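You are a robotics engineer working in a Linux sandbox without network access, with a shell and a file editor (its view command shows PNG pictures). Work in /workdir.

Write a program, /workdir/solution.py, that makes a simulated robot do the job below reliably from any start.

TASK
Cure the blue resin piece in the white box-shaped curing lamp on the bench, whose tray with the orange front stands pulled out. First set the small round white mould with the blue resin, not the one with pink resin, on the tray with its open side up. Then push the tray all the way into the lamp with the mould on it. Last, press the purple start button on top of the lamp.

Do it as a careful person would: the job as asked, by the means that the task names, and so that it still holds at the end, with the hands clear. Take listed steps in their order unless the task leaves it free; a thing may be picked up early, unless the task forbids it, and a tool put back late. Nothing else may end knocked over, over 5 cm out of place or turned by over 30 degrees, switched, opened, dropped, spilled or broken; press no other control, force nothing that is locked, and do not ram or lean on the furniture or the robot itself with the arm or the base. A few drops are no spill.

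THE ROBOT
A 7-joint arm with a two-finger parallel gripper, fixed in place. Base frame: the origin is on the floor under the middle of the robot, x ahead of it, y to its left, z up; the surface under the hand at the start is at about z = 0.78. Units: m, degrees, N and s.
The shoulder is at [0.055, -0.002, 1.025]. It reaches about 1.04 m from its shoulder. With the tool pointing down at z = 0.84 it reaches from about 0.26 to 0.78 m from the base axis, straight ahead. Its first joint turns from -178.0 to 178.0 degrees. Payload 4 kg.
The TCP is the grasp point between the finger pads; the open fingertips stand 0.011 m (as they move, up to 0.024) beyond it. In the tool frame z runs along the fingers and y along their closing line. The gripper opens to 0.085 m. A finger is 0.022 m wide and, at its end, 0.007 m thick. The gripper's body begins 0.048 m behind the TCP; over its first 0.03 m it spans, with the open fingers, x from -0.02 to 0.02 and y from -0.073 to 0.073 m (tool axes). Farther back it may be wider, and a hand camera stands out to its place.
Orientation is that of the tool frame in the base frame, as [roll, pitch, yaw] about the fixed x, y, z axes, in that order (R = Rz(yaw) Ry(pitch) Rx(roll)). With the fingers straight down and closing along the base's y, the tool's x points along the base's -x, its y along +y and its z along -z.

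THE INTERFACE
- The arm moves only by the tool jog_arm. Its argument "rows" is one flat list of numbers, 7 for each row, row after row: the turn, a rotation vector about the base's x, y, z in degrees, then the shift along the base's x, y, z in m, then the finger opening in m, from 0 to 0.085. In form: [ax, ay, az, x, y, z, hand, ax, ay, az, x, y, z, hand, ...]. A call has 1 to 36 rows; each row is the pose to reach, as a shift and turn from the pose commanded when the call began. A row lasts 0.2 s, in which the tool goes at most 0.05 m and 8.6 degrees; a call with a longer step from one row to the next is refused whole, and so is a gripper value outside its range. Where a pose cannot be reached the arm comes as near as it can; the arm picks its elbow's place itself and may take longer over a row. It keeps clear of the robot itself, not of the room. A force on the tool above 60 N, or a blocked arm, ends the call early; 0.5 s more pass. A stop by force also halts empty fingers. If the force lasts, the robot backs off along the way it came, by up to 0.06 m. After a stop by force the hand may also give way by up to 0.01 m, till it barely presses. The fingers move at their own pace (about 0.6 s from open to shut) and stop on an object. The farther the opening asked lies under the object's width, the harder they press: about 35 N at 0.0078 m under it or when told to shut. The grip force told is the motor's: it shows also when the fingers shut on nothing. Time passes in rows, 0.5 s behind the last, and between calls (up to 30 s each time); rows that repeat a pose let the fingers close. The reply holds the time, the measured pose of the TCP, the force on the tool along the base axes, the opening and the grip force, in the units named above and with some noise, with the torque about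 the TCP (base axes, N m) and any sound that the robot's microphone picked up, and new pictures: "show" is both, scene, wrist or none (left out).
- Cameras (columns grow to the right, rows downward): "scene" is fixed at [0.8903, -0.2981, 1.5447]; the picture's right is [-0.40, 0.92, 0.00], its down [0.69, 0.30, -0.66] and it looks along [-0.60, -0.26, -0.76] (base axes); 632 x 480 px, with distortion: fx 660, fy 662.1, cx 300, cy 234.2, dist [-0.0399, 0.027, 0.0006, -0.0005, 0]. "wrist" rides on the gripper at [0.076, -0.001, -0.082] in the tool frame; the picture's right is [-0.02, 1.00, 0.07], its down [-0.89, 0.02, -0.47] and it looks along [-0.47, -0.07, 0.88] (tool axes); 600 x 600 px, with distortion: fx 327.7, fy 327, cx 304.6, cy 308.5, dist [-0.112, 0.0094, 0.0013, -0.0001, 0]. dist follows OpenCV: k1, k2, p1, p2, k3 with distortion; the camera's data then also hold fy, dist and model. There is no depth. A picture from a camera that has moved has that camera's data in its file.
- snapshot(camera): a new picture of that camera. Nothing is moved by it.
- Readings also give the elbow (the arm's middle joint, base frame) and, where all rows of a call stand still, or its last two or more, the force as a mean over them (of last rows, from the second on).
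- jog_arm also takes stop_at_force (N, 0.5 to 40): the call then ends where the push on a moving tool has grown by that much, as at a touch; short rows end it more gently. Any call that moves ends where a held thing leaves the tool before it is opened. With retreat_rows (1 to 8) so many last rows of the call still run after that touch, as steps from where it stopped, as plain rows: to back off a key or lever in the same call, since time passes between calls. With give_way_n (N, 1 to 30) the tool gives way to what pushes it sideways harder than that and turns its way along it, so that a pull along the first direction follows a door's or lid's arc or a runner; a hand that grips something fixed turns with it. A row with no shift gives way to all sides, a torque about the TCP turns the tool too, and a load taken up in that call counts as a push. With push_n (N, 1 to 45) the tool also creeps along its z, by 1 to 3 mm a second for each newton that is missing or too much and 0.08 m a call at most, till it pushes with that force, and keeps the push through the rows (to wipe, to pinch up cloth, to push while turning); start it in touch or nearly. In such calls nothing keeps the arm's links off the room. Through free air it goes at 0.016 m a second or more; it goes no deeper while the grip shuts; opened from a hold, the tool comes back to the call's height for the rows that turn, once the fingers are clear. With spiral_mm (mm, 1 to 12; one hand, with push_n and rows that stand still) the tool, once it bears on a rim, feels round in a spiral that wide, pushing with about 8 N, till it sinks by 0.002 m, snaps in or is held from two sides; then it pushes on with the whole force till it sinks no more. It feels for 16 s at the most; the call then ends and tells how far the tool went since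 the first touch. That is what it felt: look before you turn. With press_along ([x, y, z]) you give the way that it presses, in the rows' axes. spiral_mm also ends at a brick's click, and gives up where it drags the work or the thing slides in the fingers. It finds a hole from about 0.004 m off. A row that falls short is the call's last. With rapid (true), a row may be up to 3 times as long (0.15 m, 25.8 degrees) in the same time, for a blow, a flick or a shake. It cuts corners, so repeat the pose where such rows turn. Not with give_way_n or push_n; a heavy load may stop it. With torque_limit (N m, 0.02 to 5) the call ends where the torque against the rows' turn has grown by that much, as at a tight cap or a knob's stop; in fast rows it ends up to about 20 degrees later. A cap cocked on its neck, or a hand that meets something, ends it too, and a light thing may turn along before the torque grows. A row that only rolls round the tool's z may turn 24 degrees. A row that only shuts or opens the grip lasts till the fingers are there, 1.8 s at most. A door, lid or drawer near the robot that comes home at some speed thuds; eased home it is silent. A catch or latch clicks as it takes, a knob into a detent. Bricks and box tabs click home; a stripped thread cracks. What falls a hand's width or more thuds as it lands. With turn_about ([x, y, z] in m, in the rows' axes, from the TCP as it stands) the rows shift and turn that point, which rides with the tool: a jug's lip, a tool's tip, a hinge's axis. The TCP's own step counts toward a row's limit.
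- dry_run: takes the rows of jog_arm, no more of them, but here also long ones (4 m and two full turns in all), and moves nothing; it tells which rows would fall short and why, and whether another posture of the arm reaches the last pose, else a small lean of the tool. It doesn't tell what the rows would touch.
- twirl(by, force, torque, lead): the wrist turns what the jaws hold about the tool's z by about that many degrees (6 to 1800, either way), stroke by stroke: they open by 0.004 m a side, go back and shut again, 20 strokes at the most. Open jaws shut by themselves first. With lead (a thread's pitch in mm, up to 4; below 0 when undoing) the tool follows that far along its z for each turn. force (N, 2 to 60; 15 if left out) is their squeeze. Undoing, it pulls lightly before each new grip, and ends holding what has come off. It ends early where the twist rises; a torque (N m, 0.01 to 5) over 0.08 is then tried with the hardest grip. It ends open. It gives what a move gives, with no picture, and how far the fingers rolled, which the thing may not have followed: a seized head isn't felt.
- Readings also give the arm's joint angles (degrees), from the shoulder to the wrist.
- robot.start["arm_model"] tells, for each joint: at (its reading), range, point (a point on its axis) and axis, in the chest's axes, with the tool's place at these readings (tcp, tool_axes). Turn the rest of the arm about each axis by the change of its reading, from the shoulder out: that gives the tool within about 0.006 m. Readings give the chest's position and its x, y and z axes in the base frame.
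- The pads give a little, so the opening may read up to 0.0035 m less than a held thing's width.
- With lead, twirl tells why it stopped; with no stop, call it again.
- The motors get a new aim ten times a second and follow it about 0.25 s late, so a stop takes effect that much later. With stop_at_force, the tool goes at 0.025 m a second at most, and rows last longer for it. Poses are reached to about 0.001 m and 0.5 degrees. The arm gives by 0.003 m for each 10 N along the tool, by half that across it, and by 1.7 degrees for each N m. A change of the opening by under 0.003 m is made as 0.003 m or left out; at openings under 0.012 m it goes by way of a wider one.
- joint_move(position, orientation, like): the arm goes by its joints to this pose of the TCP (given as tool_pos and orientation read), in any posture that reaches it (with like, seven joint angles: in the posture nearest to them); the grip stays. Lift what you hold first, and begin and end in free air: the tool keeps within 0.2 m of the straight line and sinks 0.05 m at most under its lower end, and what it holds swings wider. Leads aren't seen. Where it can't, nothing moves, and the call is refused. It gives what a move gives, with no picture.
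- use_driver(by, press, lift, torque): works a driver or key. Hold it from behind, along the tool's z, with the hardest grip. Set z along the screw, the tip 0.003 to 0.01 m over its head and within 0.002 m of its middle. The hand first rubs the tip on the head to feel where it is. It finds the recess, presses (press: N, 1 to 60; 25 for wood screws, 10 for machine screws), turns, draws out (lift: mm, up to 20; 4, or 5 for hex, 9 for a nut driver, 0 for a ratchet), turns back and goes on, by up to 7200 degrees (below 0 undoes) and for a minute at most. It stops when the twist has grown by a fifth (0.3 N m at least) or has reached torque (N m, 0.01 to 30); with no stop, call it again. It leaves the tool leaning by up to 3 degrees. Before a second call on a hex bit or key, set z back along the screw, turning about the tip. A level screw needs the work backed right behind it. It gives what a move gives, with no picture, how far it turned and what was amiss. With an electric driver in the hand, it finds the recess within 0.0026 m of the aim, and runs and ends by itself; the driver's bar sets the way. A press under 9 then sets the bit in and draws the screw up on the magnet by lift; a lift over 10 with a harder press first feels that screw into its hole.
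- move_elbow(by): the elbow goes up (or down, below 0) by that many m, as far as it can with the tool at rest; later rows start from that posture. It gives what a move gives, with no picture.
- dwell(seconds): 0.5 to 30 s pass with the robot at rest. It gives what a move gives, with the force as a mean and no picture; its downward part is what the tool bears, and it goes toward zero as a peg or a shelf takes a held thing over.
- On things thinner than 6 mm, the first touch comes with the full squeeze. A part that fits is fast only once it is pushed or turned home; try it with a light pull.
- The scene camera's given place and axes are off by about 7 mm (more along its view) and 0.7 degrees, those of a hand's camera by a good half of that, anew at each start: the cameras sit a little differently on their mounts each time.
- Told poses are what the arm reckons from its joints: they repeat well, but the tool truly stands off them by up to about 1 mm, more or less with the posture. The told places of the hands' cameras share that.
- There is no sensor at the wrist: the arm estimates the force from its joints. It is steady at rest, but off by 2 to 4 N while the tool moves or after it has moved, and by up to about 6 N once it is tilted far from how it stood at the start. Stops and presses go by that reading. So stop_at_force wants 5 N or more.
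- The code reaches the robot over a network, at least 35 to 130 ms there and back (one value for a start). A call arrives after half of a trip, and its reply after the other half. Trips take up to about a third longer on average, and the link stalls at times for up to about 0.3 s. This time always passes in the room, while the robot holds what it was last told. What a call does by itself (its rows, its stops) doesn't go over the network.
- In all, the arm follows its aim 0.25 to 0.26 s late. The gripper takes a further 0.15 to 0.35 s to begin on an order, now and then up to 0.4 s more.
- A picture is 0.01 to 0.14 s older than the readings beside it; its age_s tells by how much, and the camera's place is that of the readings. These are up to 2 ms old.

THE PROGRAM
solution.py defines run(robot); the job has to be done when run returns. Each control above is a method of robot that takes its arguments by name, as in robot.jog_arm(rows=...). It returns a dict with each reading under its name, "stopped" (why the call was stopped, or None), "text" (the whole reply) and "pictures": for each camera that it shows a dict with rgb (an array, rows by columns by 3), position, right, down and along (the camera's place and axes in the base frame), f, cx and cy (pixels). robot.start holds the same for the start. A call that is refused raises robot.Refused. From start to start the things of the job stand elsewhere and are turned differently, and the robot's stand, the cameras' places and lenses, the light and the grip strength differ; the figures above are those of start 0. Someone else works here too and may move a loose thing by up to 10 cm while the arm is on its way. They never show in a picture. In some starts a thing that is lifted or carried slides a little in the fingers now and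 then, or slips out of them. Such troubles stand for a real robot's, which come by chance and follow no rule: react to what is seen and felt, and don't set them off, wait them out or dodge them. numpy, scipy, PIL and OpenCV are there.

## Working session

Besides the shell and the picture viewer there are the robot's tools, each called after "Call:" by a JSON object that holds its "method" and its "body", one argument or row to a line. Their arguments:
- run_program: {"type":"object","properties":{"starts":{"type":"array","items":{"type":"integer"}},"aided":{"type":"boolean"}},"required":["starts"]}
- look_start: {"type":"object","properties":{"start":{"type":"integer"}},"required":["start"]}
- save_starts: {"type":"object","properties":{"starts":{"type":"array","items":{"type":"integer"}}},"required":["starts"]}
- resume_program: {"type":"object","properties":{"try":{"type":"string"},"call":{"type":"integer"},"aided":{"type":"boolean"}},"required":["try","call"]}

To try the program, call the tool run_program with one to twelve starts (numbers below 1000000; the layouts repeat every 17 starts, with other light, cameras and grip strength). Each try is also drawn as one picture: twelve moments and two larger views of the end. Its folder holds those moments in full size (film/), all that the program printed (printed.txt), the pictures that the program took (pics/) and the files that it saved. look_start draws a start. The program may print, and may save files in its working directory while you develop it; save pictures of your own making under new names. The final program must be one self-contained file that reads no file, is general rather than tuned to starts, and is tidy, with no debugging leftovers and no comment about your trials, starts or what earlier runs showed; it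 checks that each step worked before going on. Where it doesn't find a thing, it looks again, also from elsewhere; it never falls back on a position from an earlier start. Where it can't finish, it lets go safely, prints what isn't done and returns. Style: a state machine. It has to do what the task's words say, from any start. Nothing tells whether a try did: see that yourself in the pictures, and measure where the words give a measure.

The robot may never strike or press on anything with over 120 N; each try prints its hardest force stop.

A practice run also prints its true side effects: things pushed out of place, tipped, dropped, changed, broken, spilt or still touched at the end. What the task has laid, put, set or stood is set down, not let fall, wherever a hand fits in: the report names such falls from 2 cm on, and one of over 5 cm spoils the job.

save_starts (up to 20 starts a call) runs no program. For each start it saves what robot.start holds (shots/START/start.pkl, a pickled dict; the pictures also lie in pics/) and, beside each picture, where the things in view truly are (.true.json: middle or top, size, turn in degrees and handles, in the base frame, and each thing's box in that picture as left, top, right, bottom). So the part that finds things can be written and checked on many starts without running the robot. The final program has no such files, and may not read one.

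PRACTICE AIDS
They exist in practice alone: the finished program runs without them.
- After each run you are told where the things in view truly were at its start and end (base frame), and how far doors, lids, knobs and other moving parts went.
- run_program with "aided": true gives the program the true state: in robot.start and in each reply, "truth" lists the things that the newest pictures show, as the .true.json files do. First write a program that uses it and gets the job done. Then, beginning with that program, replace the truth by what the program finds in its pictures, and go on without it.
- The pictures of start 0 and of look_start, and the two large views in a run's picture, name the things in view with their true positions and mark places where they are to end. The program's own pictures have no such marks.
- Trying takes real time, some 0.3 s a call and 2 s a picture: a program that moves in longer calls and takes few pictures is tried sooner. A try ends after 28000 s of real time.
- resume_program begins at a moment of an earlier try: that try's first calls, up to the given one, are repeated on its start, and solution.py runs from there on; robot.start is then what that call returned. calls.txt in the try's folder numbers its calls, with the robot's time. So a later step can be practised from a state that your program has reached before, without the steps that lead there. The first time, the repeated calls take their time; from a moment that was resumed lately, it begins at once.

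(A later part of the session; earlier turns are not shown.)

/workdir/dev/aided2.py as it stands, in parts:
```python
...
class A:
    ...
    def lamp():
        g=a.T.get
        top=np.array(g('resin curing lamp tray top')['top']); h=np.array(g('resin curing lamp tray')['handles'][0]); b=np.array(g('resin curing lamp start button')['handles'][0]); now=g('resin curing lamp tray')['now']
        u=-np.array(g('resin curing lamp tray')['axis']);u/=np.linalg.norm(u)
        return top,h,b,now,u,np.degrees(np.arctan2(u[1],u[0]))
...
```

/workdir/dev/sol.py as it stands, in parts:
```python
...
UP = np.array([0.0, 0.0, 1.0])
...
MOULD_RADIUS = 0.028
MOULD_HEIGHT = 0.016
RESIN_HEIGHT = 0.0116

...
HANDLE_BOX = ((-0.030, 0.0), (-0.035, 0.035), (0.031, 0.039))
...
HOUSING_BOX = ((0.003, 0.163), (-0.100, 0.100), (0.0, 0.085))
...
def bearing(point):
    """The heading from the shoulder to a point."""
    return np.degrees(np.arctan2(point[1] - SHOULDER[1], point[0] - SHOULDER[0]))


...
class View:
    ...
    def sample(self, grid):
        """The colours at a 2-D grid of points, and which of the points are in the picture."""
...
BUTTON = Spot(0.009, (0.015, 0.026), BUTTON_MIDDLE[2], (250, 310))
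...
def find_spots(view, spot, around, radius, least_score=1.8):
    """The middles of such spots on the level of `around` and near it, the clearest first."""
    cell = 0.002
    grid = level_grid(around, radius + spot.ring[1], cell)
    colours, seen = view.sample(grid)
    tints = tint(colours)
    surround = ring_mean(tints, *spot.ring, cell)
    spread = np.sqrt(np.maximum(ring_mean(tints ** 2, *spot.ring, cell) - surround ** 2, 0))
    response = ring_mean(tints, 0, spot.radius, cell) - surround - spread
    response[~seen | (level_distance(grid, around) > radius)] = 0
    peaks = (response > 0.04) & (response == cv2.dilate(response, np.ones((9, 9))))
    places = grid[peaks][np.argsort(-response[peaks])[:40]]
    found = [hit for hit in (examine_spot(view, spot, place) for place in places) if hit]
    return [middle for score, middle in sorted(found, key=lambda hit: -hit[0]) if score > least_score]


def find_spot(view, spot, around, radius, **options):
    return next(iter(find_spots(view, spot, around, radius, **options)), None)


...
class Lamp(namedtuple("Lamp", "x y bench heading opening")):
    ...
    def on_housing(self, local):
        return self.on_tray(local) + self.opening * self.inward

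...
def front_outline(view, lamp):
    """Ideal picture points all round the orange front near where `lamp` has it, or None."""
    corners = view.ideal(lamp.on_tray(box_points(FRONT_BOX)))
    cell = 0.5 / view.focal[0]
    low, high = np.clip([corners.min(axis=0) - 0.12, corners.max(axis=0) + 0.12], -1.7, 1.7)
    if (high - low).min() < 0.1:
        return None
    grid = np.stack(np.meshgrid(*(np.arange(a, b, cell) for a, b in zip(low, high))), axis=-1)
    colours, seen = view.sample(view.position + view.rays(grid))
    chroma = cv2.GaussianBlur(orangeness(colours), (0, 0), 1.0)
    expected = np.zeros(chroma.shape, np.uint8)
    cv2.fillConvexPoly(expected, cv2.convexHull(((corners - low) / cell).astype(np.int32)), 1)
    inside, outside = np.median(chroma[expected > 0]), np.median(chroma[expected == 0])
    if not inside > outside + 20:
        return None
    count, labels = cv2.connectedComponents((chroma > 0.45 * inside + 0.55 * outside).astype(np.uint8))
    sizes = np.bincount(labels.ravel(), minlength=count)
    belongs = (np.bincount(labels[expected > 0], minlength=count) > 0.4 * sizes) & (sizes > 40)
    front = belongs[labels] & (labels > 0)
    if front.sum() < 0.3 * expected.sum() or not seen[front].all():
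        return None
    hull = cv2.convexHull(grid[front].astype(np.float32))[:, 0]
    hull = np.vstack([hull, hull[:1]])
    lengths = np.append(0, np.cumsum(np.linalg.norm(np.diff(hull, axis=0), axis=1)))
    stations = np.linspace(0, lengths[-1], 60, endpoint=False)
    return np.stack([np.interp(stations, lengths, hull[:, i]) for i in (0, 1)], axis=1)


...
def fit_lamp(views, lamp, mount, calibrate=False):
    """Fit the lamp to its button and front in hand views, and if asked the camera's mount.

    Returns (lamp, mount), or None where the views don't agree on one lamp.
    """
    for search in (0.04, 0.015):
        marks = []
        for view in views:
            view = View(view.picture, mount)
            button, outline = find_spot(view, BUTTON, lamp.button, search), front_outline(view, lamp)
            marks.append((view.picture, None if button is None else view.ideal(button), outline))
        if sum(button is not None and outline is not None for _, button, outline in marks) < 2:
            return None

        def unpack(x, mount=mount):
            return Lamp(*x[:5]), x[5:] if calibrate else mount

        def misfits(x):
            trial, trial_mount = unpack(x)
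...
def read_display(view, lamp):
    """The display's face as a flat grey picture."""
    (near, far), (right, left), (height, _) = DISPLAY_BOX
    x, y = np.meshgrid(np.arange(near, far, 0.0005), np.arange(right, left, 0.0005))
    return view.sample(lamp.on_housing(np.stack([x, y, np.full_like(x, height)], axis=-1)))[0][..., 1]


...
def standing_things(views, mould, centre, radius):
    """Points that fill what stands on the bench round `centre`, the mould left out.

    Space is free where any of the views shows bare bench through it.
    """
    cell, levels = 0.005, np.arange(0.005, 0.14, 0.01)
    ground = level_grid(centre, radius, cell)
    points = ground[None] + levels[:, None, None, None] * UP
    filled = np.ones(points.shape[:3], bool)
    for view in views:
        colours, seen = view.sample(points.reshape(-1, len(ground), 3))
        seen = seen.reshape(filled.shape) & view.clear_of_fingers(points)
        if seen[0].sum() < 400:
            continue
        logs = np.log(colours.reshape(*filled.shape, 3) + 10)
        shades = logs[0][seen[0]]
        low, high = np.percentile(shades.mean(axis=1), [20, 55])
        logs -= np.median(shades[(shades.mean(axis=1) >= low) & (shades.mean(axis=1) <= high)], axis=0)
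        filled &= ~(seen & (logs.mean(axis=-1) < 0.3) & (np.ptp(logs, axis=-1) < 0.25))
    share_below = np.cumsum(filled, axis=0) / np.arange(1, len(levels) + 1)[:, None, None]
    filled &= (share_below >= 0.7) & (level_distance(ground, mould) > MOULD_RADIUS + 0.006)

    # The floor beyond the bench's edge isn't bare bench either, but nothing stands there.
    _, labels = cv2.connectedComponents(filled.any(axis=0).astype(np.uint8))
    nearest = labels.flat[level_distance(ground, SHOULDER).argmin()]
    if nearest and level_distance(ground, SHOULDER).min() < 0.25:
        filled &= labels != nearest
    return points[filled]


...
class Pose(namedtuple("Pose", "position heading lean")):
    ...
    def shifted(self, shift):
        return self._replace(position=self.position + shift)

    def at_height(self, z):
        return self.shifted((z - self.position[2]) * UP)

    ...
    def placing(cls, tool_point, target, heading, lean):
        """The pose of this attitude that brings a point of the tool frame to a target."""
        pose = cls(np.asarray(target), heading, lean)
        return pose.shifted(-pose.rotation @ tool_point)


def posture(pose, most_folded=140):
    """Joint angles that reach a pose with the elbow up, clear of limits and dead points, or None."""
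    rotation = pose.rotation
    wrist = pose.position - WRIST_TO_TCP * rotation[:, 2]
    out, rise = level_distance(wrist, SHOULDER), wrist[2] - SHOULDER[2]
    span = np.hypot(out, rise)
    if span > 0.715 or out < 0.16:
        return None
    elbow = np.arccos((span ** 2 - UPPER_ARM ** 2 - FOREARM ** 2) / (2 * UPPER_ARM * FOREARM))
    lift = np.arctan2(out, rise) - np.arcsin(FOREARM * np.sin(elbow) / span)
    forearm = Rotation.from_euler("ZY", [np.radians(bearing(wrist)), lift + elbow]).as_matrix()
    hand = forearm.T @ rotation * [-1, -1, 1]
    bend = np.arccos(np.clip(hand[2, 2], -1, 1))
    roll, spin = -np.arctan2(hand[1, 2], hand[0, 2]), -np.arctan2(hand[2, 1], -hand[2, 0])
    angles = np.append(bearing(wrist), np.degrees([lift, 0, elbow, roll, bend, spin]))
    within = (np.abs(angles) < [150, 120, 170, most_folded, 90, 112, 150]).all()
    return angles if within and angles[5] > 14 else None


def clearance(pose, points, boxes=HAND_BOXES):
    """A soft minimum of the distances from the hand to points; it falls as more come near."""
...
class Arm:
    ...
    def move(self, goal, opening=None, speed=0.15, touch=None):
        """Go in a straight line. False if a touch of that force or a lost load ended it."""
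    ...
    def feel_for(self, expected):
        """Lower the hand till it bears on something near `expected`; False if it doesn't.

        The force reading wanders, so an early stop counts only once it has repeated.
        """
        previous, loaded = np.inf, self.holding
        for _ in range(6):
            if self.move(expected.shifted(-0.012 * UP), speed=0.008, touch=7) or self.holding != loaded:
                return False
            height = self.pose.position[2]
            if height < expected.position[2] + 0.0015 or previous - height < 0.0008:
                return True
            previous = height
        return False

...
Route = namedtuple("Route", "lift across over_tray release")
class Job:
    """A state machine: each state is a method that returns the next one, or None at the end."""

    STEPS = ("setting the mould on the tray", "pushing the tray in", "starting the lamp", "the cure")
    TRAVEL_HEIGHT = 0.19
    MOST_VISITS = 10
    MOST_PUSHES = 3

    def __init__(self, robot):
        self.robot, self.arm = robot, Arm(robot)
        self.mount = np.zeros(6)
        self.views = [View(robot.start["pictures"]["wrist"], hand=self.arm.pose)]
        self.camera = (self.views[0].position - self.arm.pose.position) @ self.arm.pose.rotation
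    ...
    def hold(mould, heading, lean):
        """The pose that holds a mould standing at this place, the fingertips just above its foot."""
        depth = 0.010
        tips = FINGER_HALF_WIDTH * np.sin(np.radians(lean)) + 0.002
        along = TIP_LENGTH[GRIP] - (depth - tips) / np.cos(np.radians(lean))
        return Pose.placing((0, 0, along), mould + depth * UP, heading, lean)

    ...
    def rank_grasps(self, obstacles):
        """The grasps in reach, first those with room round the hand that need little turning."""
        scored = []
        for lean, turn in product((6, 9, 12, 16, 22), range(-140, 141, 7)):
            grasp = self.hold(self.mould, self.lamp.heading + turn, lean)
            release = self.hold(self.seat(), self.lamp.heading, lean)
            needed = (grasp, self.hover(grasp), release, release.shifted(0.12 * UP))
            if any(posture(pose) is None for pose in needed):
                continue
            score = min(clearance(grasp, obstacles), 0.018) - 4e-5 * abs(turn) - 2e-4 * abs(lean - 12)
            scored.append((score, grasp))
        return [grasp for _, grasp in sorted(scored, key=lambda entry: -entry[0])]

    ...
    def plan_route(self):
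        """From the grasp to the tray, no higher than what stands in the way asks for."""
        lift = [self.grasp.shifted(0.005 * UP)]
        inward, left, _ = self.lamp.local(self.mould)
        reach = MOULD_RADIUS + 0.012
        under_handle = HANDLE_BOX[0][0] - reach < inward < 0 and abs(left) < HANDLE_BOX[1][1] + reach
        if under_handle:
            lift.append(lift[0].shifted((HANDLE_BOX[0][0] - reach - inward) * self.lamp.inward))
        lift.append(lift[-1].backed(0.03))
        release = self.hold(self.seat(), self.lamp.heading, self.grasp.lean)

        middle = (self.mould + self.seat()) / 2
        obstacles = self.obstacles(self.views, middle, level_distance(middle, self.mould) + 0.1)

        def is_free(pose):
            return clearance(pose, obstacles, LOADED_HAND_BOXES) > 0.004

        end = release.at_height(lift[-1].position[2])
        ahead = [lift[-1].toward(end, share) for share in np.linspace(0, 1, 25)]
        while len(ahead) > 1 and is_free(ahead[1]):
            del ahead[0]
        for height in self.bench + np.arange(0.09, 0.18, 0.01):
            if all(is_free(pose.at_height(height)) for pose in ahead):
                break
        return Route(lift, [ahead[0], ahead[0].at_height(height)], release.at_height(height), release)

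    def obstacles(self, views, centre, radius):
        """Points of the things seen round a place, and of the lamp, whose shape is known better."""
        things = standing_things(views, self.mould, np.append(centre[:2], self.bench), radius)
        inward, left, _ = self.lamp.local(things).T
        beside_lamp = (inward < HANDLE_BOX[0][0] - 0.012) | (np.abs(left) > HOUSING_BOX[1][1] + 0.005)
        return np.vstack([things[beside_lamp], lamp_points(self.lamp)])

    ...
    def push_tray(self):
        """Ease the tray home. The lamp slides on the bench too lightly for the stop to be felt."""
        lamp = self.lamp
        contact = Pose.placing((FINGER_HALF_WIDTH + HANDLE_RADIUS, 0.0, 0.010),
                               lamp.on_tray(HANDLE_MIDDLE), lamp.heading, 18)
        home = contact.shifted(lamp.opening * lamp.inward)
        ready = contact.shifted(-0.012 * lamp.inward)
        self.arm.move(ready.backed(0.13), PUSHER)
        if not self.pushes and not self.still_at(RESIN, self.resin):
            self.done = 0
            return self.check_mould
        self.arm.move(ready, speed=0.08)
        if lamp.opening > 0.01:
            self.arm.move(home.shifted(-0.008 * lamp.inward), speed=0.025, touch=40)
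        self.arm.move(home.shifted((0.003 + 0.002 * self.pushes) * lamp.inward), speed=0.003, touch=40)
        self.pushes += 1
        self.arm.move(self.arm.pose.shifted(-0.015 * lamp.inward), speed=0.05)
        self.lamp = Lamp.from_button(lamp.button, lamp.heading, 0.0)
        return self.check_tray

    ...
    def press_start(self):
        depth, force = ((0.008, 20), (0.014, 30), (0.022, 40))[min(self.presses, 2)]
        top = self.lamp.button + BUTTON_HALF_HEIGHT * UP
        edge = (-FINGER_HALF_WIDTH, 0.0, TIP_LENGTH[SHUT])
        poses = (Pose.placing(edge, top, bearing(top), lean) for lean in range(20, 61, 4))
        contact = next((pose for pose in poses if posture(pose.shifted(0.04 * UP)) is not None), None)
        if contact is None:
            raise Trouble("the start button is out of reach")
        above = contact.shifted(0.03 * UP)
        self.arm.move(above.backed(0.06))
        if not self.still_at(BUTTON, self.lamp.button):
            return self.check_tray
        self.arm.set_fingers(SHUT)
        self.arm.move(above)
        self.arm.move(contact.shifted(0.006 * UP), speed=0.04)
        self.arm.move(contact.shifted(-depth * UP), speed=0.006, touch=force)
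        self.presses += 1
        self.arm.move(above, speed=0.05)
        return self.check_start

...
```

```bash
cd /workdir/dev && python3 - <<'E'
s=open('sol.py').read()
def rep(a,b,n=1):
    global s
    assert s.count(a)==n,(a,s.count(a))
    s=s.replace(a,b)
rep("MOULD_HEIGHT = 0.016\n","")
rep("    return [middle for score, middle in sorted(found, key=lambda hit: -hit[0]) if score > least_score]\n",
    "    found.sort(key=lambda hit: -hit[0])\n    return [middle for score, middle in found if score > least_score]\n")
rep("    count, labels = cv2.connectedComponents((chroma > 0.45 * inside + 0.55 * outside).astype(np.uint8))\n",
    "    orange = chroma > 0.45 * inside + 0.55 * outside\n    count, labels = cv2.connectedComponents(orange.astype(np.uint8))\n")
rep("            button, outline = find_spot(view, BUTTON, lamp.button, search), front_outline(view, lamp)\n",
    "            button = find_spot(view, BUTTON, lamp.button, search)\n            outline = front_outline(view, lamp)\n")
rep("    return view.sample(lamp.on_housing(np.stack([x, y, np.full_like(x, height)], axis=-1)))[0][..., 1]\n",
    "    colours, _ = view.sample(lamp.on_housing(np.stack([x, y, np.full_like(x, height)], axis=-1)))\n    return colours[..., 1]\n")
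rep('''        low, high = np.percentile(shades.mean(axis=1), [20, 55])
        logs -= np.median(shades[(shades.mean(axis=1) >= low) & (shades.mean(axis=1) <= high)], axis=0)
''','''        brightness = shades.mean(axis=1)
        low, high = np.percentile(brightness, [20, 55])
        logs -= np.median(shades[(brightness >= low) & (brightness <= high)], axis=0)
''')
rep('"""Joint angles that reach a pose with the elbow up, clear of limits and dead points, or None."""','"""Joint angles for a pose, with the elbow up and clear of limits and dead points, or None."""')
rep('''            if self.move(expected.shifted(-0.012 * UP), speed=0.008, touch=7) or self.holding != loaded:
''','''            untouched = self.move(expected.shifted(-0.012 * UP), speed=0.008, touch=7)
            if untouched or self.holding != loaded:
''')
rep('''    STEPS = ("setting the mould on the tray", "pushing the tray in", "starting the lamp", "the cure")
''','''    STEPS = ("setting the mould on the tray", "pushing the tray in", "starting the lamp", "curing")
''')
rep('"""The pose that holds a mould standing at this place, the fingertips just above its foot."""','"""The pose that holds a mould standing here, the fingertips just above its foot."""')
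rep('''            score = min(clearance(grasp, obstacles), 0.018) - 4e-5 * abs(turn) - 2e-4 * abs(lean - 12)
            scored.append((score, grasp))
''','''            room = min(clearance(grasp, obstacles), 0.018)
            scored.append((room - 4e-5 * abs(turn) - 2e-4 * abs(lean - 12), grasp))
''')
rep('''        reach = MOULD_RADIUS + 0.012
        under_handle = HANDLE_BOX[0][0] - reach < inward < 0 and abs(left) < HANDLE_BOX[1][1] + reach
        if under_handle:
            lift.append(lift[0].shifted((HANDLE_BOX[0][0] - reach - inward) * self.lamp.inward))
''','''        reach = MOULD_RADIUS + 0.012
        before_handle = HANDLE_BOX[0][0] - reach
        under_handle = before_handle < inward < 0 and abs(left) < HANDLE_BOX[1][1] + reach
        if under_handle:
            lift.append(lift[0].shifted((before_handle - inward) * self.lamp.inward))
''')
rep('''        return Route(lift, [ahead[0], ahead[0].at_height(height)], release.at_height(height), release)
''','''        across = [ahead[0], ahead[0].at_height(height)]
        return Route(lift, across, release.at_height(height), release)
''')
rep('''        beside_lamp = (inward < HANDLE_BOX[0][0] - 0.012) | (np.abs(left) > HOUSING_BOX[1][1] + 0.005)
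''','''        beside_lamp = (inward < HANDLE_BOX[0][0] - 0.012) | (abs(left) > HOUSING_BOX[1][1] + 0.005)
''')
rep('''        self.arm.move(home.shifted((0.003 + 0.002 * self.pushes) * lamp.inward), speed=0.003, touch=40)
''','''        overtravel = 0.003 + 0.002 * self.pushes
        self.arm.move(home.shifted(overtravel * lamp.inward), speed=0.003, touch=40)
''')
rep('''        poses = (Pose.placing(edge, top, bearing(top), lean) for lean in range(20, 61, 4))
        contact = next((pose for pose in poses if posture(pose.shifted(0.04 * UP)) is not None), None)
        if contact is None:
''','''        for lean in range(20, 61, 4):
            contact = Pose.placing(edge, top, bearing(top), lean)
            if posture(contact.shifted(0.04 * UP)) is not None:
                break
        else:
''')
open('sol.py','w').write(s)
E
awk 'length>100' sol.py; python3 -c "import sol" && cp sol.py sol_v16.py && cp sol.py ../solution.py && md5sum ../solution.py
```

```text
0e55a224f4aa9221039c2bb3e077106c  ../solution.py
```

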